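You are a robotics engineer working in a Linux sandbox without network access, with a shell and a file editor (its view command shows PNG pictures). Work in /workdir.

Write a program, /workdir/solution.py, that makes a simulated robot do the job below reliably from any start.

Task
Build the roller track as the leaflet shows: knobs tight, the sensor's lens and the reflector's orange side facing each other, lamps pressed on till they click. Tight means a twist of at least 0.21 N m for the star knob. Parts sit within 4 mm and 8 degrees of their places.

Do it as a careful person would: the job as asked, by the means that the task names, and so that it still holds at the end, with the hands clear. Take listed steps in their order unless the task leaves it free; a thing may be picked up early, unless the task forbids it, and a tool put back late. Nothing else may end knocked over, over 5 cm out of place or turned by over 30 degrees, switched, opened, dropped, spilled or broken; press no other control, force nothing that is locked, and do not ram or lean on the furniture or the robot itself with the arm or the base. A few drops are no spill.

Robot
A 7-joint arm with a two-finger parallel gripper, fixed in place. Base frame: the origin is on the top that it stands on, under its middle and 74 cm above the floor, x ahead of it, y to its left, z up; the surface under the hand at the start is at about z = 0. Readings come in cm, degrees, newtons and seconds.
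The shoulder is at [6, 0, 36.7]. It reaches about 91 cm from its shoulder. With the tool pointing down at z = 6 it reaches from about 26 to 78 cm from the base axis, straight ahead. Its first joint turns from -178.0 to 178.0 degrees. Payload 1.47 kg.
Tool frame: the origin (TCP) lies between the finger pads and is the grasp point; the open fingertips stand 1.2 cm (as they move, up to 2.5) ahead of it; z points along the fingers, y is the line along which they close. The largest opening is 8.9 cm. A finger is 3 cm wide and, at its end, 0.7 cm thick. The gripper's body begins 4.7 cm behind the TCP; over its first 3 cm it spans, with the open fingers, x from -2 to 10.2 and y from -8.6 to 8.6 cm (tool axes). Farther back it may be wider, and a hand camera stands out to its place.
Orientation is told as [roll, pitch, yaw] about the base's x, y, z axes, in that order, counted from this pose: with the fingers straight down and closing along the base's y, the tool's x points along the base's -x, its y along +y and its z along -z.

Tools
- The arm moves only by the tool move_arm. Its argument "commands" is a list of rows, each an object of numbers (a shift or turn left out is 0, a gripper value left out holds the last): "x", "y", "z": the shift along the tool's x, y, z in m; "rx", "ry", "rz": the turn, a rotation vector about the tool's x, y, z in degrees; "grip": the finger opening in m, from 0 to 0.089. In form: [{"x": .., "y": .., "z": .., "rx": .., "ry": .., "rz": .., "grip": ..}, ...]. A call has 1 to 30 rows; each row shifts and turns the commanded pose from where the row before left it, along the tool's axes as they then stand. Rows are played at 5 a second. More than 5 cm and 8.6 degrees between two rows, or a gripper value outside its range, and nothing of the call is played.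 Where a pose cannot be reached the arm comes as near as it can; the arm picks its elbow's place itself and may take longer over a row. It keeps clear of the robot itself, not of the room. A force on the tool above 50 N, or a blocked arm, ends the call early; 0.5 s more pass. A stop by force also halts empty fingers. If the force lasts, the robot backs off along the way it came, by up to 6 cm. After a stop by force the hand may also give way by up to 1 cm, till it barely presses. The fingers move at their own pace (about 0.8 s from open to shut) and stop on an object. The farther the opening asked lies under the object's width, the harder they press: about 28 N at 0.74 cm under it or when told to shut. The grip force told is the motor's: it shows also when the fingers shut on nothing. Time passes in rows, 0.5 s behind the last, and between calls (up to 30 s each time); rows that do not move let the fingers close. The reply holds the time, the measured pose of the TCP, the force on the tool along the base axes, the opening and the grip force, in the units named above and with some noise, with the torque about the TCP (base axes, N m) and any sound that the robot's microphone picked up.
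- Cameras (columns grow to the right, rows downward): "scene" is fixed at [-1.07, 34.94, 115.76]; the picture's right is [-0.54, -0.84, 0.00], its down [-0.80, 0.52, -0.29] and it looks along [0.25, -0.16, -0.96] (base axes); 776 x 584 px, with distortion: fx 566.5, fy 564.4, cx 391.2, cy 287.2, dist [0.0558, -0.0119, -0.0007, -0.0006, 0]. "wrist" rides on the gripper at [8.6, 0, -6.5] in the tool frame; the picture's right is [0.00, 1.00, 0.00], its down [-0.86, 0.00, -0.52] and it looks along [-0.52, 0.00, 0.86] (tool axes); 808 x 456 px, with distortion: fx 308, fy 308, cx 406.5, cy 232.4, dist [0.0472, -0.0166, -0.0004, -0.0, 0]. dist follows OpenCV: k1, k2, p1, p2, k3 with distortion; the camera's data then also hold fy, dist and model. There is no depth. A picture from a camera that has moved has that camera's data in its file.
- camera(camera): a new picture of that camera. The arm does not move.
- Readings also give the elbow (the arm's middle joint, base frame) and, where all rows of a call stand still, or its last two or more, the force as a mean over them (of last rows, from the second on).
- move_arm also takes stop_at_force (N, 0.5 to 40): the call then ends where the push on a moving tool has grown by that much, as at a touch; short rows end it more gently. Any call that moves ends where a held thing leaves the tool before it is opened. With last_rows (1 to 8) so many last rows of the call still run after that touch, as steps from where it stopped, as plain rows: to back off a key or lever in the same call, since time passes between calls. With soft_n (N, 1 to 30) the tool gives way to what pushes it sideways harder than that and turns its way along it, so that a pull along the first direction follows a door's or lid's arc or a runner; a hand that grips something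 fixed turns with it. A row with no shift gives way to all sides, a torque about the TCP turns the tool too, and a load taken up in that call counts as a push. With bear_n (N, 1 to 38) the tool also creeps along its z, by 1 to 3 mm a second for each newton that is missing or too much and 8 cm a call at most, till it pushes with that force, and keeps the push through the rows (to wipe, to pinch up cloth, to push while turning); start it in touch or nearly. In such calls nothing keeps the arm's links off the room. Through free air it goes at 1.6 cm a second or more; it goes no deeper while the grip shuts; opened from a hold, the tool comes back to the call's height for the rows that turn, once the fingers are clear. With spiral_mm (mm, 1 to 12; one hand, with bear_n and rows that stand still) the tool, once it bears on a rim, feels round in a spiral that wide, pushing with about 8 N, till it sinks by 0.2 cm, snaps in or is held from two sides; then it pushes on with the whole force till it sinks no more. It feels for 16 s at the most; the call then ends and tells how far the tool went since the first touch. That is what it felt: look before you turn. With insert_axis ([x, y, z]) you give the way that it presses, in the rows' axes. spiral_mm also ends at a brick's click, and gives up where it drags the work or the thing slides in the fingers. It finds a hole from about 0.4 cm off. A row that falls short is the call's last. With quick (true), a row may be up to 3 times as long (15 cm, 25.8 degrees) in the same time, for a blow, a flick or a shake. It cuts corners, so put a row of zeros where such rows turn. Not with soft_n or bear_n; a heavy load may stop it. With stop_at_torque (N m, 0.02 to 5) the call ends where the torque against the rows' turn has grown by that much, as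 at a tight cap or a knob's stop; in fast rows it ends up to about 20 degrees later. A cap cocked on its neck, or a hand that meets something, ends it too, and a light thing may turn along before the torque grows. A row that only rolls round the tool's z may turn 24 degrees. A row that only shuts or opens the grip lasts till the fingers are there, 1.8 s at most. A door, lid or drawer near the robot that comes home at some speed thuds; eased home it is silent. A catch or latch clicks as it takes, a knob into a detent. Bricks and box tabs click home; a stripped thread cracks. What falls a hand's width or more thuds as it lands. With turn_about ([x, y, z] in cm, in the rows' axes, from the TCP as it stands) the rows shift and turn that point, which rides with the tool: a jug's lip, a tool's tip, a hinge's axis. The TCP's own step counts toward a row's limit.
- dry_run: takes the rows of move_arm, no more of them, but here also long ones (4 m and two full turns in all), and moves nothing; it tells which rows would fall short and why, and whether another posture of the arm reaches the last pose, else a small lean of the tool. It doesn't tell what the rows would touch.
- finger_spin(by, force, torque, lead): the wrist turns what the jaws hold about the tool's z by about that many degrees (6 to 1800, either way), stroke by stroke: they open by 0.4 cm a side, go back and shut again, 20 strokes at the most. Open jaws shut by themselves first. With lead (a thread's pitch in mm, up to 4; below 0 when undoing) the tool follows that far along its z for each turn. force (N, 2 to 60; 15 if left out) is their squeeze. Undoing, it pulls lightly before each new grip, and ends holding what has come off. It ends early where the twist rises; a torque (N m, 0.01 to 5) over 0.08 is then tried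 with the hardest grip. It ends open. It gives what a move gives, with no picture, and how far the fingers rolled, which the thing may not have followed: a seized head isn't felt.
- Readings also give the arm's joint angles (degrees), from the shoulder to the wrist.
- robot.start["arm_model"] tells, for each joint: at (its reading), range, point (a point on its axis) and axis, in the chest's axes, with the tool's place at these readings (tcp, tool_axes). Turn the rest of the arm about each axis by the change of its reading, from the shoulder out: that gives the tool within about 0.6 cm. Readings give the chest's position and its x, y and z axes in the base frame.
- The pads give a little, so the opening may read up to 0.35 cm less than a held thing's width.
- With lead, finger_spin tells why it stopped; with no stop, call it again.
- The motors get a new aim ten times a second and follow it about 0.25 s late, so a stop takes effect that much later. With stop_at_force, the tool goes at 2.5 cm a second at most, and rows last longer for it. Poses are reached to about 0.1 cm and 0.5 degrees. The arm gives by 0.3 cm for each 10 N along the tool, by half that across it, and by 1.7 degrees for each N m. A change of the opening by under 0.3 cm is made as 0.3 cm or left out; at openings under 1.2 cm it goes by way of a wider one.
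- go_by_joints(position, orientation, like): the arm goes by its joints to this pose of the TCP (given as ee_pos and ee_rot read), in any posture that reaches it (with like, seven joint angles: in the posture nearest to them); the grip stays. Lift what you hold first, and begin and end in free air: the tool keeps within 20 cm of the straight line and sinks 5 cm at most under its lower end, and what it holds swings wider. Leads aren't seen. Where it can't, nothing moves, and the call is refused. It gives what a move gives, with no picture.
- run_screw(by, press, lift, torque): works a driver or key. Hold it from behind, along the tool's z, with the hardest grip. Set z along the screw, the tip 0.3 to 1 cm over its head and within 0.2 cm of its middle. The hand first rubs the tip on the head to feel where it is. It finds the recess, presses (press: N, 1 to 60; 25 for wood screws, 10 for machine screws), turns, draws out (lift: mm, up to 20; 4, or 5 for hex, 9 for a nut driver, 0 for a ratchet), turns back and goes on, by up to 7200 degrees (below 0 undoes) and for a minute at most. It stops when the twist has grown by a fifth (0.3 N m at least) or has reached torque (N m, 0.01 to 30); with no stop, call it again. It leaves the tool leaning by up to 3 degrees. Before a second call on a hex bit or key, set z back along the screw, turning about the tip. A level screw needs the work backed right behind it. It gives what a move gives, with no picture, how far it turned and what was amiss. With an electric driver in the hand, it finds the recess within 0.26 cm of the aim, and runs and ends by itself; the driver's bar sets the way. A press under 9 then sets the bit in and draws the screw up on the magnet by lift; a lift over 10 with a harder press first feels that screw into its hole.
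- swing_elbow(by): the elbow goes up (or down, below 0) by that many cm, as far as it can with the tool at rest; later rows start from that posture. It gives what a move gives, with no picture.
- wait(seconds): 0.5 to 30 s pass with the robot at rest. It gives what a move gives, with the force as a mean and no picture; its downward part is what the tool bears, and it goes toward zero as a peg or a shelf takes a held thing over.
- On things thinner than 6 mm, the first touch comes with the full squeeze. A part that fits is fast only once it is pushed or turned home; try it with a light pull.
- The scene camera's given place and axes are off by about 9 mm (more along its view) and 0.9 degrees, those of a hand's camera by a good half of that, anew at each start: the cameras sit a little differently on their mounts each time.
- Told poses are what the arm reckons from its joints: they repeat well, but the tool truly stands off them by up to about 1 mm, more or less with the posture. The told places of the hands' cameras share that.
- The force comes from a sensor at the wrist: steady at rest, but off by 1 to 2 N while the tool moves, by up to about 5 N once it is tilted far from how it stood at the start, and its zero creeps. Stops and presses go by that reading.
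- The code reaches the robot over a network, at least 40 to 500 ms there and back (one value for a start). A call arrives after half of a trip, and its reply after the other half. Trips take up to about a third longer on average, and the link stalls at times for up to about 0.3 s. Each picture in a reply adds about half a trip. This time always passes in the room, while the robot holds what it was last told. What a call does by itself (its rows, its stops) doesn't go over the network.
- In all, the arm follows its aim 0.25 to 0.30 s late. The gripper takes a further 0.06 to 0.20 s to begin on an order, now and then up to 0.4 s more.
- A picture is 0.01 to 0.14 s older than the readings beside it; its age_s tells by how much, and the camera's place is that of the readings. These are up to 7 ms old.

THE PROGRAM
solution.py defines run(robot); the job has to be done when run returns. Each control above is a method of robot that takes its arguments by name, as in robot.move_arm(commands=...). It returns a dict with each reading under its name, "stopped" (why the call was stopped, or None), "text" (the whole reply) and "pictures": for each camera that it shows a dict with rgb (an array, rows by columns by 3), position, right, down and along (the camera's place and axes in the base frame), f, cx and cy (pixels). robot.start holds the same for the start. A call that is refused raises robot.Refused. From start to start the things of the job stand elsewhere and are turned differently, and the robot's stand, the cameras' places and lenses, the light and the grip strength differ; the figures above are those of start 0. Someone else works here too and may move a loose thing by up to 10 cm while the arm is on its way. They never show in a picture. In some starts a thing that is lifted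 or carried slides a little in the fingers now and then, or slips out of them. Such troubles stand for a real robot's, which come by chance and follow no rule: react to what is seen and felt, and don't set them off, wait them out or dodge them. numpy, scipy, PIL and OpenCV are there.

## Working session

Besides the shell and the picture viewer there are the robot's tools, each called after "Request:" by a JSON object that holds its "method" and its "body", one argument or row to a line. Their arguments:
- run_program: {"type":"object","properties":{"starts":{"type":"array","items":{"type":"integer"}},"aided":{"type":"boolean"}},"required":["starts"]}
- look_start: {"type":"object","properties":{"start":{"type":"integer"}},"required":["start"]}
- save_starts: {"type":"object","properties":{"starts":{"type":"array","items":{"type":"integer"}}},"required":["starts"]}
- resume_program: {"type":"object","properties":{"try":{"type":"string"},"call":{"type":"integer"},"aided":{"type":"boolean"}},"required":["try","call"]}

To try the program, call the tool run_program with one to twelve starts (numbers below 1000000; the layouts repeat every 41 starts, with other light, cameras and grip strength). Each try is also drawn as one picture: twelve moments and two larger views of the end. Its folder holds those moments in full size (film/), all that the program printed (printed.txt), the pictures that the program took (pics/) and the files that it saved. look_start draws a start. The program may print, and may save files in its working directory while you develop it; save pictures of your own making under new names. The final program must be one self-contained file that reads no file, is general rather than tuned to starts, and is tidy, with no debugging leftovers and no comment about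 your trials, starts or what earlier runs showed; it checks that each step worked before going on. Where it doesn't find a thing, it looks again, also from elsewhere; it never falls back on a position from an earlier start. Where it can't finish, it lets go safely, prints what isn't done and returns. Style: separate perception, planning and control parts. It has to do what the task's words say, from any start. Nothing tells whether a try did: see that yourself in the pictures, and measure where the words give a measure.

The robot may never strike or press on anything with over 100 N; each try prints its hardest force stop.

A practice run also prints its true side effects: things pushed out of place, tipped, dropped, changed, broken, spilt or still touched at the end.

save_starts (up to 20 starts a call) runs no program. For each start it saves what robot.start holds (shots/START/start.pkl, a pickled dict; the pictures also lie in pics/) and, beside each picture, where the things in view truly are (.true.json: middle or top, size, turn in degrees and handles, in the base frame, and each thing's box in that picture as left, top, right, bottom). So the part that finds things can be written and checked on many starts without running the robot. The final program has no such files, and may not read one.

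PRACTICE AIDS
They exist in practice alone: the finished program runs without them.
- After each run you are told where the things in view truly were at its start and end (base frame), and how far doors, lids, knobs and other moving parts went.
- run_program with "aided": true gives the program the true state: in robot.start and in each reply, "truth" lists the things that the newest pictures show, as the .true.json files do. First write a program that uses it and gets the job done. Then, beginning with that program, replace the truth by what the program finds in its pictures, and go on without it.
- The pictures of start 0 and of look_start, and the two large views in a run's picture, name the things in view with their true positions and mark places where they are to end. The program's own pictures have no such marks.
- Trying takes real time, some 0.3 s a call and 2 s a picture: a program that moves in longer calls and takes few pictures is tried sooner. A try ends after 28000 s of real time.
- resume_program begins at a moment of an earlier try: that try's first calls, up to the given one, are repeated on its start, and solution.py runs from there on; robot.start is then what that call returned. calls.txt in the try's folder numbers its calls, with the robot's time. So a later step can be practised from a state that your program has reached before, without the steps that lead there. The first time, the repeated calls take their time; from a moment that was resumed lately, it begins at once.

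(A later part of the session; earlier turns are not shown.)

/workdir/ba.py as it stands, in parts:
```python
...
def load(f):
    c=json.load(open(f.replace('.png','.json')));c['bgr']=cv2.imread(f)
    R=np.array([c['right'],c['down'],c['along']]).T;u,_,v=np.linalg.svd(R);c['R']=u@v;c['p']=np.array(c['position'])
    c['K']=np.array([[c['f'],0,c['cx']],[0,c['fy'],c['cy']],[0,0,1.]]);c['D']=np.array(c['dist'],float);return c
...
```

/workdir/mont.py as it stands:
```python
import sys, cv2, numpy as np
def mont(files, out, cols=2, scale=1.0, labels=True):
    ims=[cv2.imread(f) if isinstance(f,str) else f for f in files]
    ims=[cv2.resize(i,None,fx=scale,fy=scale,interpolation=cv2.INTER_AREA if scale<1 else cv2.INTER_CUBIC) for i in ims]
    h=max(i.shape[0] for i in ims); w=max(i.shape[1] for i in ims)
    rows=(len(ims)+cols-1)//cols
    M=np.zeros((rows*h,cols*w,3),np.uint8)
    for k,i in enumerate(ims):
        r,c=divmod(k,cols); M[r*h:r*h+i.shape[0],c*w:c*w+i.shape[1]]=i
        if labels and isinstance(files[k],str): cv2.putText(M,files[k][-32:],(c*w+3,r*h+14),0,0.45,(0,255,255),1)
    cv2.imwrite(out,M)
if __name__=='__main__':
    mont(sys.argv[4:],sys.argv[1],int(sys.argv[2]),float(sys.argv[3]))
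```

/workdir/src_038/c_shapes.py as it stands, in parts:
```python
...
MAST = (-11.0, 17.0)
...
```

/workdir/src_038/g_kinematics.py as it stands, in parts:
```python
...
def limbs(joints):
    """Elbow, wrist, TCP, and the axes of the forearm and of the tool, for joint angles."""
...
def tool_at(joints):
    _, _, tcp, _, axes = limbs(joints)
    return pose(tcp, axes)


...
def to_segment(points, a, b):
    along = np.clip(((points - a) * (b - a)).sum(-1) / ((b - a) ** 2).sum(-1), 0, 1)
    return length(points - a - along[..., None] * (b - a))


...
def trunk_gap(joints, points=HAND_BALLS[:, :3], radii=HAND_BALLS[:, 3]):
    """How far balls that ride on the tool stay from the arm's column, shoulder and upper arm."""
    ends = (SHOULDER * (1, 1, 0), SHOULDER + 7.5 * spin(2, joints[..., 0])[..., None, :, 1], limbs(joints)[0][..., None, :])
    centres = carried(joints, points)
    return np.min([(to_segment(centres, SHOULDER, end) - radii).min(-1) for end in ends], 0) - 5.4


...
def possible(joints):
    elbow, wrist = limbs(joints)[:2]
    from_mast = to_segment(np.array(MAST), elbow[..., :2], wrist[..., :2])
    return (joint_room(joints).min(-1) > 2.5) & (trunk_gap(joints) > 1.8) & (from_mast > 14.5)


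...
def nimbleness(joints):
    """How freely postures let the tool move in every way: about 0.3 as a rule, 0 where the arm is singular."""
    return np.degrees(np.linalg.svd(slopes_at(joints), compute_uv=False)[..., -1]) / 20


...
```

```bash
cd /workdir; awk '/#69[7-9] /||/#7[0-2][0-9] /' runs/038_start128/log.txt | cut -c1-330; sed -n '695,728p' runs/038_start128/calls.txt | cut -c1-260; cat hooks.py
```

```text
  1542 #697    search 12 views cpu 3.64 [('guide rail', [3.0, -31.9, 1.2], 1.0, 0.76), ('guide rail', [15.9, -7.3, 1.2], 1.0, 0.68), ('end stop', [-8.6, 34.1, 0.7], 0.09, 0.75), ('green lamp', [4.3, -50.8, 2.0], 1.0, 0.8), ('sensor', [-31.4, 31.1, 1.0], -0.0, 0.8), ('red lamp', [5.9, -43.1, 3.0], 1.0, 0.75), ('reflector', [23.2,
  1542 #697   look_again ['sensor'] [-31.35  31.06   0.97]
  1594 #708     REFUSED go_by_joints it found no way there; nothing moved [-37. -49.   6. 120. -84. 151.  26.] [-153.  -96.   -6.  121.  -29.   81.  -16.] [-2. 14. 74.]
  1652 #723  SETBACK the camera did not get to where it can see  []
  1652 #723  CAP
  1659 #727  END frame [32.41 14.06  0.01] 0.09
695 1540.5 s camera
696 1542.3 s go_by_joints
697 1542.4 s camera
698 1550.8 s move_arm
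699 1556.6 s move_arm
700 1562.2 s move_arm
701 1564.3 s go_by_joints
702 1575.0 s move_arm
703 1576.4 s move_arm
704 1577.5 s go_by_joints
705 1588.6 s go_by_joints
706 1590.1 s go_by_joints
707 1591.7 s go_by_joints
708 1594.4 s go_by_joints
709 1598.2 s move_arm
710 1619.4 s move_arm
711 1622.4 s go_by_joints
712 1632.6 s move_arm
713 1634.0 s move_arm
714 1634.9 s go_by_joints
715 1642.1 s go_by_joints
716 1643.2 s go_by_joints
717 1645.1 s go_by_joints
718 1646.2 s go_by_joints
719 1647.3 s go_by_joints
720 1648.4 s go_by_joints
721 1649.5 s go_by_joints
722 1652.0 s go_by_joints
723 1652.1 s camera
724 1654.4 s go_by_joints
725 1655.7 s go_by_joints
726 1657.8 s go_by_joints
727 1659.2 s go_by_joints
"""dev logging: exec'd after the sources. Writes log.txt and state/*.pkl in the cwd."""
import os,pickle,time as _time,traceback as _tb
class _L: f=None;t=0;calls=0;pics=0;w=None;truth=None
def log(*a):
    if _L.f is None: _L.f=open('log.txt','w');os.makedirs('state',exist_ok=True)
    print(f'{_L.t:6.0f} #{_L.calls:<4}',*[np.round(x,2) if isinstance(x,(float,np.floating,np.ndarray)) else x for x in a],file=_L.f,flush=True)
def loc(p):
    return apply(inverse(_L.w.scene.frame),p) if _L.w and _L.w.scene else p
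class Proxy:
    def __init__(s,r): s.r=r;s.start=r.start;s.Refused=r.Refused
    def __getattr__(s,n):
        def f(**k):
            try: rep=getattr(s.r,n)(**k)
            except s.r.Refused as e: log('   REFUSED',n,str(e)[:60],_L.w and _L.w.arm.joints.round(),np.round(k.get('like',0)),np.round(k.get('position',0)));raise
            _L.calls+=1;_L.t=rep.get('t',_L.t)
            if n=='camera': _L.truth=rep.get('truth')
            if 'ee_pos' in rep:
                tx=rep['text'];h=re.findall(r'heard[^|\n]*',tx)
                if rep['stopped'] or h or n=='finger_spin' or 'bear_n' in k:
                    log('     ',n,{a:b for a,b in k.items() if a not in('commands','like','position','orientation','insert_axis')},loc(np.array(rep['ee_pos'])),'w',rep['width'],'F',rep['wrist_force'],str(rep['stopped'])[:90],h,re.findall(r'fingers rolled[^|]*\| strokes[^|]*',tx), tx[-200:].replace('\n',' ') if 'bear_n' in k else '')
            return rep
        return f
def _wrap(cls,name,before=None,after=None):
    o=getattr(cls,name)
    def f(self,*a,**k):
        if before: before(self,*a,**k)
        t=_time.process_time();r=o(self,*a,**k)
        if after: after(self,r,_time.process_time()-t,*a,**k)
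        return r
    setattr(cls,name,f)
def dumpstate(tag,view=None):
    w=_L.w;sc=w.scene
    d=dict(tag=tag,call=_L.calls,mount=w.arm.camera.mount,grey=w.arm.camera.grey,seat=w.arm.seat,joints=w.arm.joints,opening=w.arm.opening,truth=_L.truth,fixed=[STEPS.index(s) for s in w.fixed])
    if view: d['view']=dict(told=view.told,tool=view.tool,opening=view.opening,focal=view.focal,middle=view.middle,bend=view.bend)
    if sc: d.update(frame=sc.frame,furniture=sc.furniture.fields(),backdrop=sc.backdrop.fields(),rack=sc.rack,parts=[(p.kind.name,p.pose,p.score,p.step and STEPS.index(p.step)) for p in sc.parts],
        held=sc.parts.index(w.held) if w.held in sc.parts else None,grip=w.grip and tuple(w.grip),failures=w.planner.failures)
    pickle.dump(d,open(f'state/{_L.calls:04d}_{tag}.pkl','wb'))
def _lean(T): return int(round(angle_between(T[:3,2],-Z)))
def _mv(m): return 'None' if not m else f'SHOVE top={m.on_top} {m.part.kind.name} at {np.round(loc(m.part.middle()),1)} by {np.round(m.place[:3,3]-m.part.pose[:3,3],1)} lean {_lean(m.pick.tool)} cost {m.pick.cost:.1f}' if isinstance(m,Shove) else f"{m.part.kind.name} at {np.round(loc(m.part.middle()),1)} -> {m.step.name if m.step else np.round(loc(m.drop.place[:3,3]),0)} lean {_lean(m.pick.tool) if m.pick else '-'},{_lean(m.drop.tool)} cost {m.grip.cost:.1f},{m.pick.cost if m.pick else 0:.1f},{m.drop.cost:.1f} op {m.pick.opening if m.pick else 0:.1f},{m.drop.opening:.1f} ways {len(m.pick.loaded) if m.pick else 0}"
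def _terr(kind,P):
    c=[np.array(t['centre']) for t in (_L.truth or []) if kind.name.split()[-1] in t['name']] if isinstance(_L.truth,list) else []
    d=min((apply(P,kind.middle)-x for x in c),key=np.linalg.norm,default=None)
    return '' if d is None or np.linalg.norm(d)>3 else f'err {np.round(d,2)}'
_wrap(Worker,'__init__',after=lambda s,r,t,*a:setattr(_L,'w',s))
_wrap(Arm,'look',after=lambda s,r,t:dumpstate('look',r))
_wrap(Job,'advance',before=lambda s,st:(log('ADVANCE',st.name),dumpstate('advance')))
_wrap(Job,'recover',before=lambda s,e:(log('SETBACK',str(e),_tb.format_exc() if 'worked out' in str(e) else '',[(p.kind.name,np.round(loc(p.middle()),1)) for p in e.doubtful]),dumpstate('setback')))
_wrap(Job,'survey',before=lambda s:log('SURVEY'))
_wrap(Worker,'look_again',before=lambda s,parts,spot,*a,**k:log(' look_again',[p.kind.name for p in parts],loc(spot)))
_wrap(Worker,'approach',before=lambda s,m:log(' MOVE',_mv(m)))
_wrap(Worker,'grasp',after=lambda s,r,t,m:log('  grasped w',s.arm.opening))
_wrap(Worker,'set_down',before=lambda s:log(' set_down'))
_wrap(Worker,'lower',after=lambda s,r,t,tool:log('  lowered, above',r))
_wrap(Planner,'next_move',after=lambda s,r,t,st:(t>5 or not r) and log(' planned',bool(r),'cpu',t))
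_wrap(Scene,'search',before=lambda s,*a,**k:setattr(s,'_old',list(s.parts)),after=lambda s,r,t,v,*a,**k:log('  search',len(v),'views cpu',t,[(p.kind.name,np.round(loc(p.middle()),1).tolist(),round(float(p.pose[2,2]),2),round(float(p.score),2))+(() if p.front_known else ('front?',)) for p in s.parts if p not in s._old],'MISSING' if any(map(s.missing,KINDS)) else '',[k.name for k in KINDS if s.missing(k)]))
_wrap(Scene,'displaced',after=lambda s,r,t,v:r and log('  DISPLACED',[p.step.name for p in r]))
def _rf(s,r,t,p,v):
    if sys._getframe(2).f_code.co_name in('approach','as_left','grasp') or r[1]<.3: log('  refit',sys._getframe(2).f_code.co_name,p.kind.name,'score',r[1],'moved',np.array(apart(p.pose@pose(p.kind.middle),r[0]@pose(p.kind.middle))),_terr(p.kind,r[0]))
_wrap(Scene,'refitted',after=_rf)
def _hp(s,r,t,p,g,v):
    d=difference(pose(),inverse(r[0])@g.tool);pt=apply(inverse(r[0]),g.point)-apply(inverse(g.tool),g.point)
    log('  held score',r[1],'shift',pt,'turn',np.degrees(d[3:]),_terr(p.kind,v.tool@inverse(r[0])))
_wrap(Scene,'held_pose',after=_hp)
_wrap(Scene,'frame_in',after=lambda s,r,t,v,sp,*a:log('  frame',apply(r@inverse(s.frame),sp)-sp,np.degrees(difference(s.frame,r)[3:])))
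_run=run
def run(robot):
    np.set_printoptions(precision=2,suppress=True,linewidth=250)
    log('start')
    try: _run(Proxy(robot))
    except Exception: log(_tb.format_exc());raise
    log('END frame',_L.w.scene.frame[:3,3],heading(_L.w.scene.frame[:3,0]))
```

```bash
cd /workdir; cat > v/t40.py <<'E'
from dev import *
import pickle
for n in ('0578_look','0589_setback','0592_setback','0595_setback','0620_setback'):
    d=pickle.load(open(f'runs/038_start123/state/{n}.pkl','rb'))
    j=d['joints'];T=tool_at(j)
    print(n,j.round(),T[:3,3].round(1),T[:3,2].round(2),d['opening'],'own',trunk_gap(j[None]).round(1),possible(j[None]),nimbleness(j[None]))
E
./py v/t40.py; sed -n 1,164p src/g_kinematics.py; grep -n "def loadstate" -A25 dev.py
```

```text
0578_look [138.  73. -60. 124.  22.  14. 172.] [32.2 46.8  9.1] [ 0.79  0.01 -0.62] 8.19 own [29.4] [False] [0.44]
0589_setback [138.  73. -60. 124.  22.  14. 172.] [32.2 46.8  9.1] [ 0.79  0.02 -0.62] 8.88 own [29.4] [False] [0.44]
0592_setback [138.  73. -60. 124.  22.  14. 172.] [32.2 46.8  9.1] [ 0.79  0.02 -0.62] 2.21 own [29.4] [False] [0.44]
0595_setback [138.  73. -60. 124.  22.  14. 172.] [32.2 46.8  9.1] [ 0.79  0.02 -0.62] 2.21 own [29.4] [False] [0.44]
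0620_setback [138.  73. -60. 124.  22.  14. 172.] [32.2 46.8  9.1] [ 0.79  0.02 -0.62] 8.88 own [29.4] [False] [0.44]


# ======================================================================================
# Planning: the arm's postures
# ======================================================================================

SHOULDER = np.array([6.0, 0.0, 36.7])
UPPER_ARM, FOREARM, HAND = np.array([[5.25, 0, 29.3], [-7.75, 0, 34.25], [-7.6, 0, 24.68]])
JOINT_RANGE = np.array([[-175, 175], [-116, 118], [-175, 175], [-3, 175], [-175, 175], [-95, 178], [-175, 175]])
YOKE = np.array([[0, -4.0, 0], [0, -3.0, -7.0]])
FLANGE = np.diag([-1.0, -1.0, 1.0])
DOWN = np.diag([-1.0, 1.0, -1.0])
HAND_BALLS = np.array([[0, 0, 0, 3], [0, -3.5, -7, 3.5], [0, 3.5, -7, 3.5], [0, 0, -13, 5], [0, 0, -19, 4],
                       [0, 0, -25, 4], [9, 0, -8.3, 2.6]])


def limbs(joints):
    """Elbow, wrist, TCP, and the axes of the forearm and of the tool, for joint angles."""
    q = np.moveaxis(joints, -1, 0)
    upper = spin(2, q[0]) @ spin(1, q[1]) @ spin(2, q[2])
    fore = upper @ spin(1, q[3])
    hand = fore @ spin(2, q[4]) @ spin(1, q[5])
    elbow = SHOULDER + upper @ UPPER_ARM
    wrist = elbow + fore @ FOREARM
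    return elbow, wrist, wrist + hand @ HAND, fore, hand @ spin(2, q[6]) @ FLANGE


def tool_at(joints):
    _, _, tcp, _, axes = limbs(joints)
    return pose(tcp, axes)


def postures(tool):
    """All joint angles that reach a pose, in steps of the last joint."""
    last = np.arange(-174.0, 175.0, 2.0)
    hand = tool[:3, :3] @ FLANGE @ spin(2, -last)
    span = tool[:3, 3] - hand @ HAND - SHOULDER
    line = unit(span)
    upper_length, fore_length = length(UPPER_ARM), length(FOREARM)
    cosine = ((span ** 2).sum(1) - upper_length ** 2 - fore_length ** 2) / (2 * upper_length * fore_length)
    bend = np.degrees(np.arccos(np.clip(cosine, -1, 1)) + np.arctan2(*UPPER_ARM[::2]) - np.arctan2(*FOREARM[::2]))
    flat = UPPER_ARM + spin(1, bend) @ FOREARM
    lean = np.degrees(np.arctan2(flat[:, 0], flat[:, 2]))
    along = (line * hand[:, :, 1]).sum(1)
    across = hand[:, :, 1] - along[:, None] * line
    share = -along / (np.tan(np.radians(bend - lean)) * length(across) + 1e-9)
    valid = (np.abs(cosine) < 0.985) & (np.abs(share) <= 1)
    last, hand, line, bend, lean, across, share = (a[valid] for a in (last, hand, line, bend, lean, unit(across), share))
    found = []
    for side in (1, -1):
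        out = share[:, None] * across + side * np.sqrt(1 - share ** 2)[:, None] * np.cross(line, across)
        upper = np.stack([out, np.cross(line, out), line], 2) @ spin(1, -lean)
        wrist = np.swapaxes(upper @ spin(1, bend), 1, 2) @ hand
        for flip in (1, -1):
            angles = np.degrees([np.arctan2(flip * upper[:, 1, 2], flip * upper[:, 0, 2]),
                                 flip * np.arccos(np.clip(upper[:, 2, 2], -1, 1)),
                                 np.arctan2(flip * upper[:, 2, 1], -flip * upper[:, 2, 0]),
                                 np.arctan2(-wrist[:, 0, 1], wrist[:, 1, 1]),
                                 np.arctan2(-wrist[:, 2, 0], wrist[:, 2, 2])])
            found.append(np.c_[angles[:3].T, bend, angles[3:].T, last])
    found = np.concatenate(found)
    return found[joint_room(found).min(1) > 3]


def to_segment(points, a, b):
    along = np.clip(((points - a) * (b - a)).sum(-1) / ((b - a) ** 2).sum(-1), 0, 1)
    return length(points - a - along[..., None] * (b - a))


def carried(joints, points):
    """Where points given in the tool's axes are, in each posture."""
    _, _, tcp, _, axes = limbs(joints)
    return tcp[..., None, :] + points @ np.swapaxes(axes, -1, -2)


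def trunk_gap(joints, points=HAND_BALLS[:, :3], radii=HAND_BALLS[:, 3]):
    """How far balls that ride on the tool stay from the arm's column, shoulder and upper arm."""
    ends = (SHOULDER * (1, 1, 0), SHOULDER + 7.5 * spin(2, joints[..., 0])[..., None, :, 1], limbs(joints)[0][..., None, :])
    centres = carried(joints, points)
    return np.min([(to_segment(centres, SHOULDER, end) - radii).min(-1) for end in ends], 0) - 5.4


def joint_room(joints):
    return np.minimum(joints - JOINT_RANGE[:, 0], JOINT_RANGE[:, 1] - joints)


def possible(joints):
    elbow, wrist = limbs(joints)[:2]
    from_mast = to_segment(np.array(MAST), elbow[..., :2], wrist[..., :2])
    return (joint_room(joints).min(-1) > 2.5) & (trunk_gap(joints) > 1.8) & (from_mast > 14.5)


def offsets(a, b):
    """The small steps from TCPs and axes a to those of b; a radian counts as 20 cm."""
    turn = b[1] @ np.swapaxes(a[1], -1, -2)
    return np.concatenate([b[0] - a[0], 10 * (turn[..., (2, 0, 1), (1, 2, 0)] - turn[..., (1, 2, 0), (2, 0, 1)])], -1)


def slopes_at(joints):
    """How the tool moves for a degree of each joint."""
    here, beside = (limbs(joints[..., None, :] + step)[2::2] for step in (0.0, 0.1 * np.eye(7)))
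    return np.swapaxes(offsets(here, beside), -1, -2) * 10


def nimbleness(joints):
    """How freely postures let the tool move in every way: about 0.3 as a rule, 0 where the arm is singular."""
    return np.degrees(np.linalg.svd(slopes_at(joints), compute_uv=False)[..., -1]) / 20


def strain(joints):
    """How awkward postures are: elbow aside or behind, limbs twisted, joints near their limits, hand near the trunk."""
    elbow, wrist = limbs(joints)[:2]
    line = unit(wrist - SHOULDER)
    aside = unit(np.cross(Z, line))
    swing = np.degrees(np.arctan2(((elbow - SHOULDER) * aside).sum(-1),
                                  ((elbow - SHOULDER) * np.cross(line, aside)).sum(-1)))
    return ((swing / 25) ** 2 + (np.clip(25 - joint_room(joints), 0, None) ** 2).sum(-1) / 200
            + (joints[..., 2] / 90) ** 2 + (joints[..., 4] / 110) ** 2 + np.clip(-elbow[..., 0] / 8, 0, None) ** 2
            + np.clip(2.5 - trunk_gap(joints) / 2.5, 0, None) ** 2 + np.clip(np.abs(joints[..., 2]) / 6 - 18, 0, None) ** 2)


def posture(tool, near=None):
    """The easiest posture for a pose (close to near, if given) and its strain; None if there is none."""
    options = postures(tool)
    options = options[possible(options)]
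    if not len(options):
        return None, np.inf
    effort = strain(options)
    best = np.argmin(effort + (0 if near is None else ((options - near) ** 2).sum(1) / 60 ** 2))
    return options[best], effort[best]


def easy_postures(tool, near=None):
    """A few unlike postures for a pose with their strains, the easiest first; a wrist twisted unlike near's counts."""
    options = postures(tool)
    options = options[possible(options)]
    efforts, found = strain(options) + (0 if near is None else ((options[:, 4] - near[4]) / 43) ** 2), []
    while len(options) and len(found) < 3:
        found.append((options[efforts.argmin()], efforts.min()))
        unlike = np.abs(options - found[-1][0]).max(1) > 35
        options, efforts = options[unlike], efforts[unlike]
    return found


def slide(joints, path):
    """The postures that the arm passes when rows lead it along poses; None if it would fall short."""
    passed = [joints]
    for before, after in zip([tool_at(joints)] + path, path):
        for tool in between(before, after, 1.5, 5.0):
            for _ in range(4):
                slopes, miss = slopes_at(joints), offsets(limbs(joints)[2::2], (tool[:3, 3], tool[:3, :3]))
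                joints = joints + slopes.T @ np.linalg.solve(slopes @ slopes.T + 1e-4 * np.eye(6), miss)
                if length(miss) < 0.2:
                    break
            else:
                return None
            passed.append(joints)
    passed = np.array(passed)
    return passed if possible(passed[1:]).all() else None


def pointing(yaw, tilt=0.0, roll=0.0):
    """Tool axes with the camera on the side of yaw; tilt swings the fingers toward that side."""
    return spin(2, yaw + 180) @ spin(1, tilt) @ spin(0, roll) @ DOWN
47:def loadstate(run,call=None,tag='*'):
48-    fs=sorted(_g.glob(f'/workdir/runs/{run}/state/*_{tag}.pkl'));f=[x for x in fs if call is None or int(os.path.basename(x)[:4])<=call][-1]
49-    d=pickle.load(open(f,'rb'));sc=None
50-    if 'frame' in d:
51-        sc=Scene(d['frame']);sc.furniture=Solid(*d['furniture']);sc.backdrop=Solid(*d['backdrop']);sc.rack=d['rack']
52-        for a,P,s,st in d['parts']:
53-            p=Part(KN[a],P,s);p.step=None if st is None else STEPS[st];p.front_known=True;sc.parts.append(p)
54-        d['held']=None if d['held'] is None else sc.parts[d['held']];d['grip']=d['grip'] and Grip(*d['grip'])
55-    return d,sc
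56-def loadviews(run,c0,c1):
57-    """views taken at calls c0..c1"""
58-    fs=sorted(_g.glob(f'/workdir/runs/{run}/state/*_look.pkl'));out=[];cam=Camera();cam.calibrated=True
59-    last=pickle.load(open(fs[-1],'rb'));cam.mount=last['mount'];cam.grey=last['grey']
60-    for i,f in enumerate(fs):
61-        if c0<=int(os.path.basename(f)[:4])<=c1:
62-            d=pickle.load(open(f,'rb'));v=View(loadpic(sorted(_g.glob(f'/workdir/runs/{run}/pics/*_wrist.png'),key=lambda n:int(os.path.basename(n).split('_')[0]))[i+2]),cam,d['view']['tool'],d['view']['opening']);v.told=d['view']['told'];v.update();v.call=d['call'];v.truth=d['truth'];out.append(v)
63-    return out
64-def savescene(sc,n):
65-    pickle.dump(dict(frame=sc.frame,furniture=sc.furniture.fields(),backdrop=sc.backdrop.fields(),rack=sc.rack,held=None,grip=None,parts=[(p.kind.name,p.pose,p.score,p.step and STEPS.index(p.step)) for p in sc.parts]),open(f'/workdir/v/scene{n}.pkl','wb'))
66-def loadscene(n):
67-    d=pickle.load(open(f'/workdir/v/scene{n}.pkl','rb'));sc=Scene(d['frame']);sc.furniture=Solid(*d['furniture']);sc.backdrop=Solid(*d['backdrop']);sc.rack=d['rack']
68-    for a,P,s,st in d['parts']:
69-        p=Part(KN[a],P,s);p.step=None if st is None else STEPS[st];p.front_known=True;sc.parts.append(p)
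70-    return sc
71-PAL={AMBER:(20,120,240),BLUE:(200,80,20),CYAN:(220,170,40),YELLOW:(20,190,230),ORANGE:(20,120,240),RED:(30,30,210),GREEN:(50,160,40),WOOD:(100,160,210),PAPER:(230,240,245),BLACK:(50,50,50),WHITE:(250,250,250),METAL:(170,170,170),PLAIN:(120,120,120)}
72-def render(solid,eye,at,size=(500,400),f=700):
```

```bash
cd /workdir; cat > v/t40.py <<'E'
from dev import *
import pickle,glob
for f in sorted(glob.glob('runs/038_start123/state/05[67]*_look.pkl')):
    d=pickle.load(open(f,'rb'))
    j=d['joints'];T=tool_at(j);e,w=limbs(j)[:2]
    print(f[-14:],j.round(),T[:3,3].round(1),'elbow',e.round(1),'wrist',w.round(1),'mast',to_segment(np.array(MAST),e[:2],w[:2]).round(1),MAST)
E
./py v/t40.py; grep -n MAST src/*.py; cat probes/stopdrop.py; tail -5 runs/038_start123/printed.txt; ls runs/038_start123 runs/038_start123/film
```

```text
/0560_look.pkl [ 60.  44.   0.  85.   3.  52. -27.] [36.  55.  13.5] elbow [17.9 21.  54.1] wrist [33.3 48.4 38.3] mast 29.2 (-11.0, 17.0)
/0568_look.pkl [ 72.  43.   3.  95. -71.  57.  39.] [37.6 54.7 14.9] elbow [13.3 22.8 54.4] wrist [20.6 50.3 33.8] mast 25.0 (-11.0, 17.0)
/0570_look.pkl [129.  69. -61. 119.  12.  16. 175.] [37.5 47.2 11.5] elbow [-8.1 25.  44.7] wrist [17.2 40.5 26. ] mast 8.5 (-11.0, 17.0)
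/0572_look.pkl [130.  81. -59. 115.  32.  16. 165.] [37.4 47.2  6.4] elbow [-9.3 25.5 38.5] wrist [16.3 40.8 19.8] mast 8.7 (-11.0, 17.0)
/0578_look.pkl [138.  73. -60. 124.  22.  14. 172.] [32.2 46.8  9.1] elbow [-12.2  22.7  42.7] wrist [12.1 38.9 23.3] mast 5.9 (-11.0, 17.0)
src/c_shapes.py:114:MAST = (-11.0, 17.0)
src/c_shapes.py:116:                  rod(4.0, (10.1, 120.0), BLACK, MAST)])
src/g_kinematics.py:89:    from_mast = to_segment(np.array(MAST), elbow[..., :2], wrist[..., :2])

_START=int(os.getcwd().rsplit('start',1)[1]) if 'start' in os.getcwd() else -1
# (kind, which carry of that kind into the track, share of the way)
_F=[(END_STOP,0,{123:0.2,125:0.4,127:0.55,128:0.7,131:0.3,135:0.85,139:0.97,144:0.5}.get(_START,0.5))]
_CAP=1500
_C=collections.Counter();_dl=Worker.deliver
def _deliver(s,move):
    kind=move.part.kind
    for f in list(_F):
        if move.step and f[0] is kind and _C[kind]==f[1]:
            _F.remove(f);room=Room(s.scene.obstacles(s.held));load=apply(inverse(s.grip.tool),kind.points[::3])
            way=room.route(s.arm.joints,move.drop.loaded_joints,s.arm.opening,load)
            if way:
                line=np.concatenate([np.linspace(a,b,30) for a,b in zip([s.arm.joints]+way,way)]);d=np.r_[0,np.cumsum(length(np.diff(limbs(line)[2],axis=0)))]
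                with contextlib.suppress(Setback): s.travel(line[np.searchsorted(d,f[2]*d[-1])])
            log('  FAULT injected',kind.name,loc(s.arm.tool[:3,3]))
            s.arm.grip(s.grip.width+2);s.arm.robot.wait(seconds=1);s.arm.grip(0);s.check_hold()
    _C[kind]+=bool(move.step)
    return _dl(s,move)
Worker.deliver=_deliver
_adv=Job.advance
def _advance(s,st):
    if _L.t>_CAP or STEPS.index(st)>8: log('CAP');s.surveys=99;return
    return _adv(s,st)
Job.advance=_advance
Looking again: the camera did not get to where it can see.
Looking again: the arm did not get through.
Looking again: the arm did not get through.
Looking again: the camera did not get to where it can see.
Not done: end stop, far guide rail, near guide rail, star knob 1, star knob 2, star knob 3, star knob 4, reflector, sensor, green lamp, red lamp.
runs/038_start123:
calls.txt
film
film.png
log.txt
pics
printed.txt
solution.py
state

runs/038_start123/film:
00_0s.png
01_36s.png
02_110s.png
03_166s.png
04_233s.png
05_376s.png
06_522s.png
07_851s.png
08_995s.png
09_1162s.png
10_1443s.png
11_1618s.png
```

```bash
cd /workdir; cat src/i_grips.py
```

```text
# ======================================================================================
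# Planning: grips, and the stations where parts are taken and left
# ======================================================================================

Grip = collections.namedtuple('Grip', 'tool point width cost')
Station = collections.namedtuple('Station', 'cost place tool opening empty loaded empty_joints loaded_joints')
Move = collections.namedtuple('Move', 'part grip pick drop step')
Prod = collections.namedtuple('Prod', 'tool cost run_up longest on_top')
Shove = collections.namedtuple('Shove', 'part pick place on_top')

HOVER = 9.0
LEAST_GAP, AMPLE_GAP = 0.05, 0.45
SLIGHT_TILTS, ALL_TILTS = (0, -12, 12, -25, 25, -40, 40), range(-180, 180, 10)
# Where on the pads the pinched point may lie (the tool's x and z), and the cost of that.
PAD_SPOTS = [(0, 1.0, 0), (0, 1.75, 0.3), (-0.8, 1.4, 0.5), (0.8, 1.4, 0.5), (-0.8, 1.75, 1.5), (0.8, 1.75, 1.5),
             (-1.2, 2.15, 3.5), (1.2, 2.15, 3.5)]
PALM_CORNERS = np.array([(x, y, z) for y in (-1, 1) for x, y, z in
                         ((10.9, 1.4 * y, -6.3), (10.9, 1.4 * y, -10), (2.8, 5.2 * y, -4.7), (-2, 5.2 * y, -4.7))])


def pinches(kind):
    """Where a part can be pinched: point, closing line, way of the fingers, width and cost."""
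    if kind in (STEEL_ROLLER, BRAKE_ROLLER):
        return [((0, 0, at), X, Y, 2.5, 0) for at in (0, -2, 2, -4, 4, -5.5, 5.5, -6.5, 6.5)]
    if kind is END_STOP:
        return ([((0, at, height), X, -Z, 0.4, cost) for at in (0, -2.5, 2.5) for height, cost in ((0.5, 0), (2.2, 1))]
                + [((-0.03, at, 0), Z, X, 7.0, 4) for at in (0, -3, 3, -5.5, 5.5)])
    if kind is RAIL:
        return ([((2.1, at, height), X, -Z, 0.3, cost) for at in (0, -3, 3, -5.5, 5.5, -8, 8, -11, 11)
                 for height, cost in ((1.4, 0), (1.8, 1.5))] + [((-0.3, at, 0.15), Z, X, 0.3, 4) for at in (0, -5.5, 5.5)])
    if kind is KNOB:
        return [((0, 0, 3.25), X, -Z, 3.0, 0), ((0, 0, 1.1), X, -Z, 1.62, 1.5), ((0, 0, 1.93), Z, X, 3.87, 4)]
    if kind in (SENSOR, REFLECTOR):
        return [(((kind.middle @ line) * line + 6.5 * Z), line, -Z, kind.size @ line, cost)
                for line, cost in ((Y, 0), (X, 0.5))] + [((0, 0, 3.2), line, -Z, 0.96, 3) for line in (X, Y)]
    return [((0, 0, 2.2), X, -Z, 3.7, 0)]


@functools.lru_cache(maxsize=None)
def grips(kind):
    """All ways to hold a kind of part. A rail is best held off its middle, where the camera sees a hole."""
    found = []
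    for (point, line, way, width, cost), side, tilt, (x, z, spot_cost) in itertools.product(
            pinches(kind), (1, -1), SLIGHT_TILTS if kind.bar else ALL_TILTS, PAD_SPOTS):
        if kind.round and not kind.bar and (tilt if line is Z else side < 0):
            continue
        axes = np.c_[np.cross(side * line, way), side * line, way] @ spin(1, tilt)
        tool = pose(point - axes @ (x, 0, z), axes)
        hand = np.r_[finger_skin(round(width + 0.15, 1), 0.5), PALM_SKIN]
        if kind.shape.distance(apply(tool, hand), 0.5).min() > 0:
            lever = (kind.middle - point) @ axes[:, 0] + (5.5 if kind is RAIL else 0)
            found.append(Grip(tool, np.array(point, float), width, cost + spot_cost + (lever / 2.8) ** 2 * bool(kind.bar)))
    return found


@functools.lru_cache(maxsize=None)
def hand_corners(width):
    """A few points of the hand, opened to go about a width, for a first quick test of the room."""
    opening = round(max(width + 0.75, 1.4), 1)
    return np.r_[finger_shapes(opening)[:6].skin(1.7)[0], PALM_CORNERS]


@functools.lru_cache(maxsize=None)
def upper_hand(width):
    """Points of the knuckles and the palm, which the arm keeps well off its own pedestal."""
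    return np.r_[finger_shapes(round(width + 1.8, 1))[6:].skin(1.2)[0], PALM_SKIN]


def track_before(kind):
    """What will have been fitted by the time that the last part of a kind is due."""
    last = max(i for i, step in enumerate(STEPS) if step.kind is kind)
    return union([step.kind.shape.at(step.place) for step in STEPS[:last]])


def suits(grip, step):
    """Whether a grip can do a step's fixing: turning and pressing need the tool on the part's axis."""
    if step.fixing == 'laid':
        return True
    return np.hypot(*grip.tool[:2, 3]) < 0.05 and (step.fixing == 'clicked' or grip.tool[2, 3] > 4.8)


def ways_out(kind, place, room):
    """Ways to lift a part clear, as lists of motions: straight up, else first a little up and aside."""
    points = apply(place, kind.points)
    slack = min(room.gaps(points).min(), 0) - 0.12
    up = [pose(height * Z) for height in np.arange(0.3, HOVER, 0.5)]
    if room.swept(up, points).min() > slack:
        return [[np.eye(4), pose(HOVER * Z)]]
    hub, extent, chance = pose(apply(place, kind.middle)), kind.size.max(), np.random.default_rng(0)
    sidesteps = np.c_[chance.normal(0, 1, (4000, 2)) * chance.choice((1.5, 4, 0.4 * extent), (4000, 1)),
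                      chance.choice((0, 0, 8, 30), 4000) * chance.normal(0, 1, 4000), chance.choice((0.4, 1, 1.7, 2.4), 4000)]
    sidesteps = sidesteps[np.argsort(length(sidesteps * (1, 1, extent / 110, 1)))]
    found = []
    for batch in np.split(sidesteps, 40):
        ends = np.array([hub @ flat_pose(*sidestep) @ inverse(hub) for sidestep in batch])
        for height in (0, 2, 4, 1, 3, 5, 7):
            ends = ends[room.swept(pose(height * Z) @ ends, points, 0.5) > 0.3] if len(ends) else ends
        for end in ends:
            way = [np.eye(4), pose(end[2, 3] * Z), end, shifted(end, HOVER * Z)]
            poses = [step @ inverse(hub) for step in along([motion @ hub for motion in way], 0.4)]
            if all(apart(end @ hub, other[2] @ hub)[0] > 1.5 for other in found) and room.swept(poses, points, 0.5).min() > slack:
                found.append(way)
        if len(found) >= 5:
            break
    return found[:5]


def fingertips(axes):
    """Points of the shut fingers' ends, turned to some axes, and the middle of the lowest ones' underside."""
    tips = finger_skin(0.0, 0.5) @ axes.T
    lowest = tips[:, 2].min()
    return tips[tips[:, 2] < lowest + 2.5], np.r_[tips[tips[:, 2] < lowest + 0.6, :2].mean(0), lowest]


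def prods_from_behind(part, way):
    """Ways to hold the shut fingers just behind a part that is to be pushed in a direction."""
    solid = part.solid()
    foot, top = solid.bounds[0][:, 2].min(), solid.bounds[1][:, 2].max()
    reach = ((part.middle() - apply(part.pose, part.kind.points)) @ way).max()
    backs = np.arange(reach + 4, max(reach - 4, 0), -0.2)
    for yaw, tilt, roll in itertools.product(range(0, 360, 45), (0, -20, 20, -40, 40), (0, -20, 20)):
        axes = pointing(heading(way) + yaw, tilt, roll)
        tips, end = fingertips(axes)
        for raised, aside in itertools.product((0, 1), (0,) if yaw % 90 else (0, -0.7, 0.7, -1.4, 1.4)):
            origin = np.r_[part.middle()[:2], min(top - 0.9, foot + 2.4) if raised else foot + 0.4]
            origin += aside * np.cross(Z, way) - end
            gaps = solid.distance(origin - backs[:, None, None] * way + tips, 0.7).min(1)
            start, contact = backs[np.argmax(gaps < 0.5)] + 0.2, backs[np.argmax(gaps < -0.12)]
            if gaps.min() < -0.12 and start - contact < 2.5:
                cost = 2 * raised + abs(aside) + (0.5, 4, 0, 4)[yaw // 45 % 4] + (tilt / 22) ** 2 + (roll / 20) ** 2
                yield Prod(pose(origin - start * way, axes), cost, start - contact, np.inf, False)


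def prods_from_above(part, way):
    """Ways to set the shut fingertips on a lying part, to drag it along or to roll it by a short stroke."""
    kind, solid, heights = part.kind, part.solid(), np.arange(14, 0, -0.1)
    rolls = kind.round and abs(part.pose[:3, 2] @ way) < 0.7
    spots = (0, -5, 5) if kind.bar else () if abs(part.pose[2, 2]) > 0.5 else (0,) if kind.round else (2.2, 0)
    yaws, tilts, backs = ((0, 180), (0,), (1.1, 0.3)) if rolls else ((0, 90, 180, 270), (0, -15, 15), (0,))
    for yaw, tilt, roll, at, back in itertools.product(yaws, tilts, (0, -10, 10, -20, 20, -30, 30), spots, backs):
        axes = pointing(heading(way) + yaw, tilt, roll)
        tips, end = fingertips(axes)
        origin = (part.middle() + at * part.pose[:3, kind.size.argmax()] - back * way - end) * (1, 1, 0)
        gaps = solid.distance(origin + heights[:, None, None] * Z + tips, 0.7).min(1)
        cost = 1.5 + abs(at - spots[0]) / 4 + yaw % 180 / 90 + (tilt / 20) ** 2 + (roll / 20) ** 2 + rolls * (1.1 - back)
        yield Prod(pose(origin + heights[np.argmax(gaps < 0.5)] * Z, axes), cost, 0.5 + 3 * rolls,
                   2 * (back + 1.1) if rolls else np.inf, True)


class Site:
    """One end of a move: the poses that the part may have there, and the room about them.

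    A pose of the hand at which more attempts have failed than patience allows is not tried again.
    """

    def __init__(self, kind, places, costs, obstacles, failures, ways=None, lean=62, patience=np.inf):
        self.kind, self.room, self.failures, self.lean, self.patience = kind, Room(obstacles), failures, lean, patience
        self.places = (np.array(places)[:, None] @ kind.alike).reshape(-1, 4, 4)
        self.costs = np.repeat(costs, len(kind.alike))
        self.ways = [[np.eye(4), pose(HOVER * Z)]] if ways is None else ways

    def prospects(self, grip):
        """A lower bound on the cost of each pose with a grip; endless where the hand would meet the bench."""
        tools = self.places @ grip.tool
        lean, roll = np.degrees([np.arccos(np.clip(-tools[:, 2, 2], -1, 1)), np.arcsin(np.clip(tools[:, 2, 1], -1, 1))])
        tips = [(x, y * (grip.width / 2 + 0.65), hand_tip(grip.width)) for x in (-1.55, 1.55) for y in (-1, 1)]
        above = [(tools[:, 2, :3] @ np.transpose(points)).min(1) + tools[:, 2, 3] for points in (tips, PALM_CORNERS)]
        costs = self.costs + (lean / 22) ** 2 + (roll / 20) ** 2 + 0.5 * (1 - (tools[:, :2, 0] * unit(tools[:, :2, 3])).sum(1))
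        return np.where((lean < self.lean) & (above[0] > 0.1) & (above[1] > 0.8), costs + self.shunned(tools), np.inf)

    def shunned(self, tools):
        """The added cost of poses like those at which something has failed; the fingers may have changed sides."""
        count = 0.0
        for failure in self.failures:
            agree = (tools[..., :3, :3] * failure[:3, :3]).sum(-2)
            count += ramp(length(tools[..., :3, 3] - failure[:3, 3]), 4.5, 1.0) * (np.abs(agree).min(-1) > 0.96)
        return np.where(count > self.patience, np.inf, 5 * count)

    def best_station(self, grip, bound=np.inf, near=None):
        prospects, best = self.prospects(grip), None
        order = np.argsort(prospects)[:70]
        order = order[prospects[order] + 1.0 < bound]
        if len(order):
            order = order[self.room.swept(self.places[order] @ grip.tool, hand_corners(grip.width), 0.5) > LEAST_GAP]
        for i in order:
            if not prospects[i] + 1.0 < bound:
                break
            station = self.station(self.places[i], grip, prospects[i], bound, near)
            if station:
                best, bound = station, station.cost
        return best

    def any_station(self):
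        """Some place and way to take the part here, or None."""
        options = sorted(grips(self.kind), key=lambda grip: grip.cost + self.prospects(grip).min()) if self.ways else []
        return next(filter(None, map(self.best_station, options)), None)

    def station(self, place, grip, cost, bound=np.inf, near=None):
        tool = place @ grip.tool
        if self.room.hand_gap([tool], grip.width) < LEAST_GAP:
            return None
        cost += 8 * ramp(PEDESTAL.distance(apply(tool, upper_hand(grip.width)), 3.0).min(), 2.2, -0.5)
        options = [(joints, effort / 3) for joints, effort in easy_postures(tool, near) if cost + effort / 3 < bound]
        if not options:
            return None
        gap, opening, empty = self.empty_way(place, tool, grip.width)
        ways = ([motion @ tool for motion in way] for way in self.ways if gap > LEAST_GAP)
        loaded = next((way for way in ways if self.room.hand_gap(along(way), grip.width) > LEAST_GAP), None)
        cost += (max(AMPLE_GAP - gap, 0) / 0.17) ** 2
        for joints, effort in options:
            if loaded and cost + effort < bound:
                passed = [slide(joints, way[1:]) for way in (empty, loaded)]
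                if all(postures_ is not None and self.room.limb_gaps(postures_).min() > 1 for postures_ in passed):
                    return Station(cost + effort, place, tool, opening, empty, loaded, passed[0][-1], passed[1][-1])
        return None

    def empty_way(self, place, tool, width):
        """The roomiest way for the open hand away from a part: its least gap, the opening and the poses."""
        room, back = Room(self.room.obstacles + self.kind.shape.at(place)), -tool[:3, 2]
        ways = [[back * HOVER]] if back[2] > 0.999 else [[back * HOVER], [Z * HOVER], [back * 3.5, back * 3.5 + Z * 7]]
        best = (-np.inf, None, None)
        for opening in sorted({max(width + spare, 1.4) for spare in (1.8, 1.2, 0.75)}, reverse=True) if width else [0.0]:
            there = min(room.hand_gap([tool], opening), AMPLE_GAP)
            for way in ways:
                if there > max(best[0], LEAST_GAP) + 0.02:
                    path = [tool] + [shifted(tool, by) for by in way]
                    if room.hand_gap(path[-1:], opening) < 0.95:
                        path.append(shifted(path[-1], 5 * Z))
                    gap = min(room.hand_gap(along(path), opening), AMPLE_GAP)
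                    best = (gap, opening, path) if gap > best[0] else best
        return best


class Planner:
    """Chooses the next move toward a step: the fitting itself, a regrip on the bench, or making room."""

    def __init__(self, scene):
        self.scene = scene
        self.failures = []

    def source(self, part, *without, extra=None):
        obstacles = self.scene.obstacles(part, *without)
        obstacles = obstacles if extra is None else obstacles + extra
        ways = ways_out(part.kind, part.pose, Room(obstacles))
        return Site(part.kind, [part.pose], [0.0], obstacles, self.failures, ways, patience=2)

    def destination(self, part, step, *without):
        return Site(step.kind, [self.scene.frame @ step.place], [0.0], self.scene.obstacles(part, *without), self.failures,
                    lean=step.lean)

    def racking(self, part):
        """A site for the end stop: upright in its slot of the rack, or wedged aslant in a roller's if held by its edges."""
        rack, obstacles = self.scene.rack, self.scene.obstacles(part)
        aslant = pose((-0.27, 0, RACK_AXLE - 0.13), spin(1, 38)) @ pose(3.5 * Z)
        places = np.array(rack_places(END_STOP, rack) + [rack @ flat_pose(x, 0, turn) @ aslant
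                                                         for x in RACK_SLOTS for turn in (0, 180)])
        free = (Room(obstacles).swept(places, END_STOP.points) > -0.1) & (length(places[:, :3, 3] - part.middle()) > 1.5)
        return Site(END_STOP, places, np.where(free, 0.0, np.inf), obstacles, self.failures)

    def can_be_righted(self, kind, place, obstacles):
        """Whether the hand can easily lean over the top end of a part that lies on its side, and take it."""
        site = Site(kind, [place], [0.0], obstacles, self.failures)
        tool = pose(apply(place, kind.middle) + 1.5 * Z, pointing(heading(-place[:3, 2]), 45))
        leaning = (grip for grip in grips(kind) if 35 < angle_between(grip.tool[:3, 2], -Z) < 55 and grip.cost < 2)
        return (site.room.swept([tool], PALM_SKIN, 3.0)[0] > 2.5 and posture(tool)[1] < 5
                and any(site.best_station(grip, 11) for grip in leaning))

    def parking(self, part, rests):
        """A site on the bare bench, in easy reach and well away from other things."""
        kind, frame = part.kind, self.scene.frame
        if kind is END_STOP:
            return self.racking(part)
        obstacles, plot = self.scene.obstacles(part), Plot(frame, *BENCH)
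        cells = plot.cells[::2, ::2]
        taken = (obstacles + TRACK.at(frame)).distance(apply(frame, cells[:, :, None] + np.outer((0.5, 7.0), Z)), 0.8) < 0.7
        free = np.minimum(ndimage.distance_transform_edt(~taken.any(2)), 2 * (BENCH - np.abs(cells[..., :2])).min(2) - 3)
        turns = np.array([turned(2, yaw) @ rest for rest in rests
                          for yaw in range(0, 360, 360 if kind.round and abs(rest[2, 2]) > 0.9 else 30)])
        places = np.repeat(turns[None], cells[::3, ::3, 0].size, 0)
        places[..., :3, 3] += cells[::3, ::3].reshape(-1, 1, 3)
        places = places.reshape(-1, 4, 4)
        points = places[:, None, :3, 3] + kind.points[::len(kind.points) // 24] @ np.swapaxes(places[:, :3, :3], 1, 2)
        free = ndimage.map_coordinates(free, np.moveaxis(points[..., :2] + BENCH, -1, 0), order=1).min(1)
        places = frame @ places
        costs = ((length(places[:, :2, 3]) - 48) / 11) ** 2 + length(places[:, :3, 3] - part.middle()) / 25
        costs = np.where(free > 2.5, costs + (np.maximum(9 - free, 0) / 2.5) ** 2, np.inf)
        best = np.argsort(costs)[:600]
        if not kind.bar and abs(rests[0][2, 2]) < 0.1:
            best = itertools.islice((i for i in best if self.can_be_righted(kind, places[i], obstacles)), 40)
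        best = list(itertools.islice(best, 10 if len(turns) == 1 else 70))
        return Site(kind, places[best], costs[best] - costs[best].min(initial=99), obstacles, self.failures)

    def transfer(self, part, source, target, step=None):
        """The cheapest move of a part between two sites, or None."""
        options = [(grip, source.prospects(grip).min()) for grip in grips(part.kind) if step is None or suits(grip, step)]
        options = [(grip, here, target.prospects(grip).min()) for grip, here in options if here < np.inf and source.ways]
        best, bound = None, np.inf
        for grip, here, there in sorted(options, key=lambda option: option[0].cost + option[1] + option[2]):
            if not grip.cost + here + there + 2.0 < bound:
                break
            pick = source.best_station(grip, bound - grip.cost - there)
            drop = pick and target.best_station(grip, bound - grip.cost - pick.cost)
            if drop:
                best, bound = Move(part, grip, pick, drop, step), grip.cost + pick.cost + drop.cost
        if best and abs(best.pick.loaded_joints[4] - best.drop.loaded_joints[4]) > 100:
            alike = source.best_station(best.grip, best.pick.cost + 3, best.drop.loaded_joints)
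            best = best._replace(pick=alike or best.pick)
        return best

    def put_aside(self, part, source=None):
        """A move of a part to the bare bench: upright if it can be, else on its side, else as it is.

        A rail that lies on its wall is stood on its edge, from where it tips upright.
        """
        source, rests = source or self.source(part), part.kind.rests
        choices = [rests[:1]] if part.kind.bar else [rests[:1], rests[1:-1], rests[-1:]]
        if part.kind is RAIL:
            choices.append([RAIL.resting(spin(1, 45))])
        return next(filter(None, (self.transfer(part, source, self.parking(part, choice)) for choice in choices)), None)

    def next_move(self, step):
        scene, goal = self.scene, apply(self.scene.frame, step.place[:3, 3])
        parts = sorted(scene.loose(step.kind), key=lambda part: length(part.middle() - goal) - 10 * part.score
                       - 100 * (not step.kind.bar and part.pose[2, 2] > 0.9))
        sources = {}
        for part in parts:
            sources[part] = self.source(part)
            move = self.transfer(part, sources[part], self.destination(part, step), step)
            if move:
                return move
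        moves = itertools.chain((self.put_aside(part, sources[part]) for part in parts),
                                (self.make_room(part) for part in parts))
        return next(filter(None, moves), None)

    def make_room(self, part):
        """A move toward a part that cannot be picked: a neighbour is taken away, or the part is pushed."""
        points = apply(part.pose, part.kind.points)
        gaps = {other: other.solid().distance(points, 12.0).min() for other in self.scene.loose()
                if other is not part and other.kind is not END_STOP}
        near = sorted((other for other in gaps if gaps[other] < 11), key=gaps.get)
        hemmed = near and self.source(part, *near).any_station()
        decisive = (other for other in near if hemmed and self.source(part, other).any_station())
        untouched = (other for other in near if not other.handled)
        moves = itertools.chain(map(self.put_aside, decisive), map(self.shove, [part]), map(self.put_aside, untouched))
        return next(filter(None, moves), None)

    def shove(self, part):
        """A push with the shut fingers to where a part can be picked, else to where it has most room; or None."""
        kind, obstacles = part.kind, self.scene.obstacles(part)
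        room, points = Room(obstacles), apply(part.pose, kind.points)
        lengthwise = heading(part.pose[:3, kind.size.argmax()])
        options = []
        for turn in (0, -8, 8, 90, 172, 180, 188, 270) if kind.bar else range(0, 360, 30):
            way = spin(2, lengthwise + turn) @ X
            free = room.free_run(points, way, 10)
            prods = [*prods_from_behind(part, way), *prods_from_above(part, way)] if free >= 1.5 else []
            prods = sorted((prod for prod in prods if room.hand_gap([prod.tool], 0.0) > LEAST_GAP), key=lambda prod: prod.cost)
            for far in {min(far, free) for far in (3, 6, 10)}:
                pushes = filter(None, (self.push(part, obstacles, way, far, prod) for prod in prods))
                move = min(itertools.islice(pushes, 4), key=lambda push: push.pick.cost, default=None)
                if move:
                    spare = obstacles.distance(apply(move.place, kind.points[::5]) + 4 * Z, 6.0).mean()
                    remote = max(abs(length(move.place[:2, 3]) - 48) - 15, 0)
                    options.append((move.pick.cost / 4 + far / 10 + remote / 4 - spare, move))
        moves = [move for _, move in sorted(options, key=lambda option: option[0])]
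        return next((move for move in moves[:10] if self.source(Part(kind, move.place, 0), part).any_station()),
                    moves[0] if moves else None)

    def push(self, part, obstacles, way, far, prod):
        """The shove that moves a part so far with the fingers held in a given way, if the hand can make it."""
        end = pose(min(far + prod.run_up, prod.longest) * way)
        back = shifted(end, 0.8 * (Z if prod.on_top else -way))
        site = Site(part.kind, [part.pose], [0.0], obstacles, self.failures, [[np.eye(4), end, back, shifted(back, HOVER * Z)]])
        grip = Grip(inverse(part.pose) @ prod.tool, None, 0.0, prod.cost)
        station = site.station(part.pose, grip, prod.cost + site.shunned(prod.tool))
        return station and Shove(part, station, shifted(part.pose, far * way), prod.on_top)

    def in_the_way(self, part):
        """Whether the growing track would cover a loose part or shut it in."""
        track, points = track_before(part.kind).at(self.scene.frame), apply(part.pose, part.kind.points)
        local = np.abs(apply(inverse(self.scene.frame), points)[:, :2])
        if (local < (9.0, 20.5)).all(1).mean() > 0.2 or TRACK.at(self.scene.frame).distance(points).min() < 0.3:
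            return True
        return (local < (19.0, 26.0)).all(1).any() and not self.source(part, *self.scene.loose(), extra=track).any_station()

    def clearing_move(self, step):
        """A move that frees the frame of a loose part, if one is needed and can be made; at best it does the step."""
        for part in self.scene.loose():
            if not part.clear and self.in_the_way(part):
                source = self.source(part)
                fitting = part.kind is step.kind and self.transfer(part, source, self.destination(part, step), step)
                move = fitting or self.put_aside(part, source) or self.make_room(part)
                if move:
                    return move
            part.clear = True
        return None

    def regrip(self, part, step):
        """A move that takes a part where it sits in the track, square on its stud or post, to fix it there."""
        goal = self.scene.frame @ step.place
        part.pose = shifted(goal, (part.middle() - apply(goal, part.kind.middle)) * Z)
        site = Site(part.kind, [part.pose], [0.0], self.scene.obstacles(part), self.failures, [[np.eye(4)] * 2], step.lean)
        return self.transfer(part, site, site, step)

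    def set_down(self, part, grip):
        """A move that puts a held part on the bare bench, or None. The grip may be a little off the known ones."""
        known = min(grips(part.kind), key=lambda other: np.dot(apart(other.tool, grip.tool), (1, 0.1)))
        sites = (self.parking(part, [rest]) for rest in part.kind.rests)
        drop = next(filter(None, (site.best_station(grip) or site.best_station(known) for site in sites)), None)
        return drop and Move(part, grip, None, drop, None)
```

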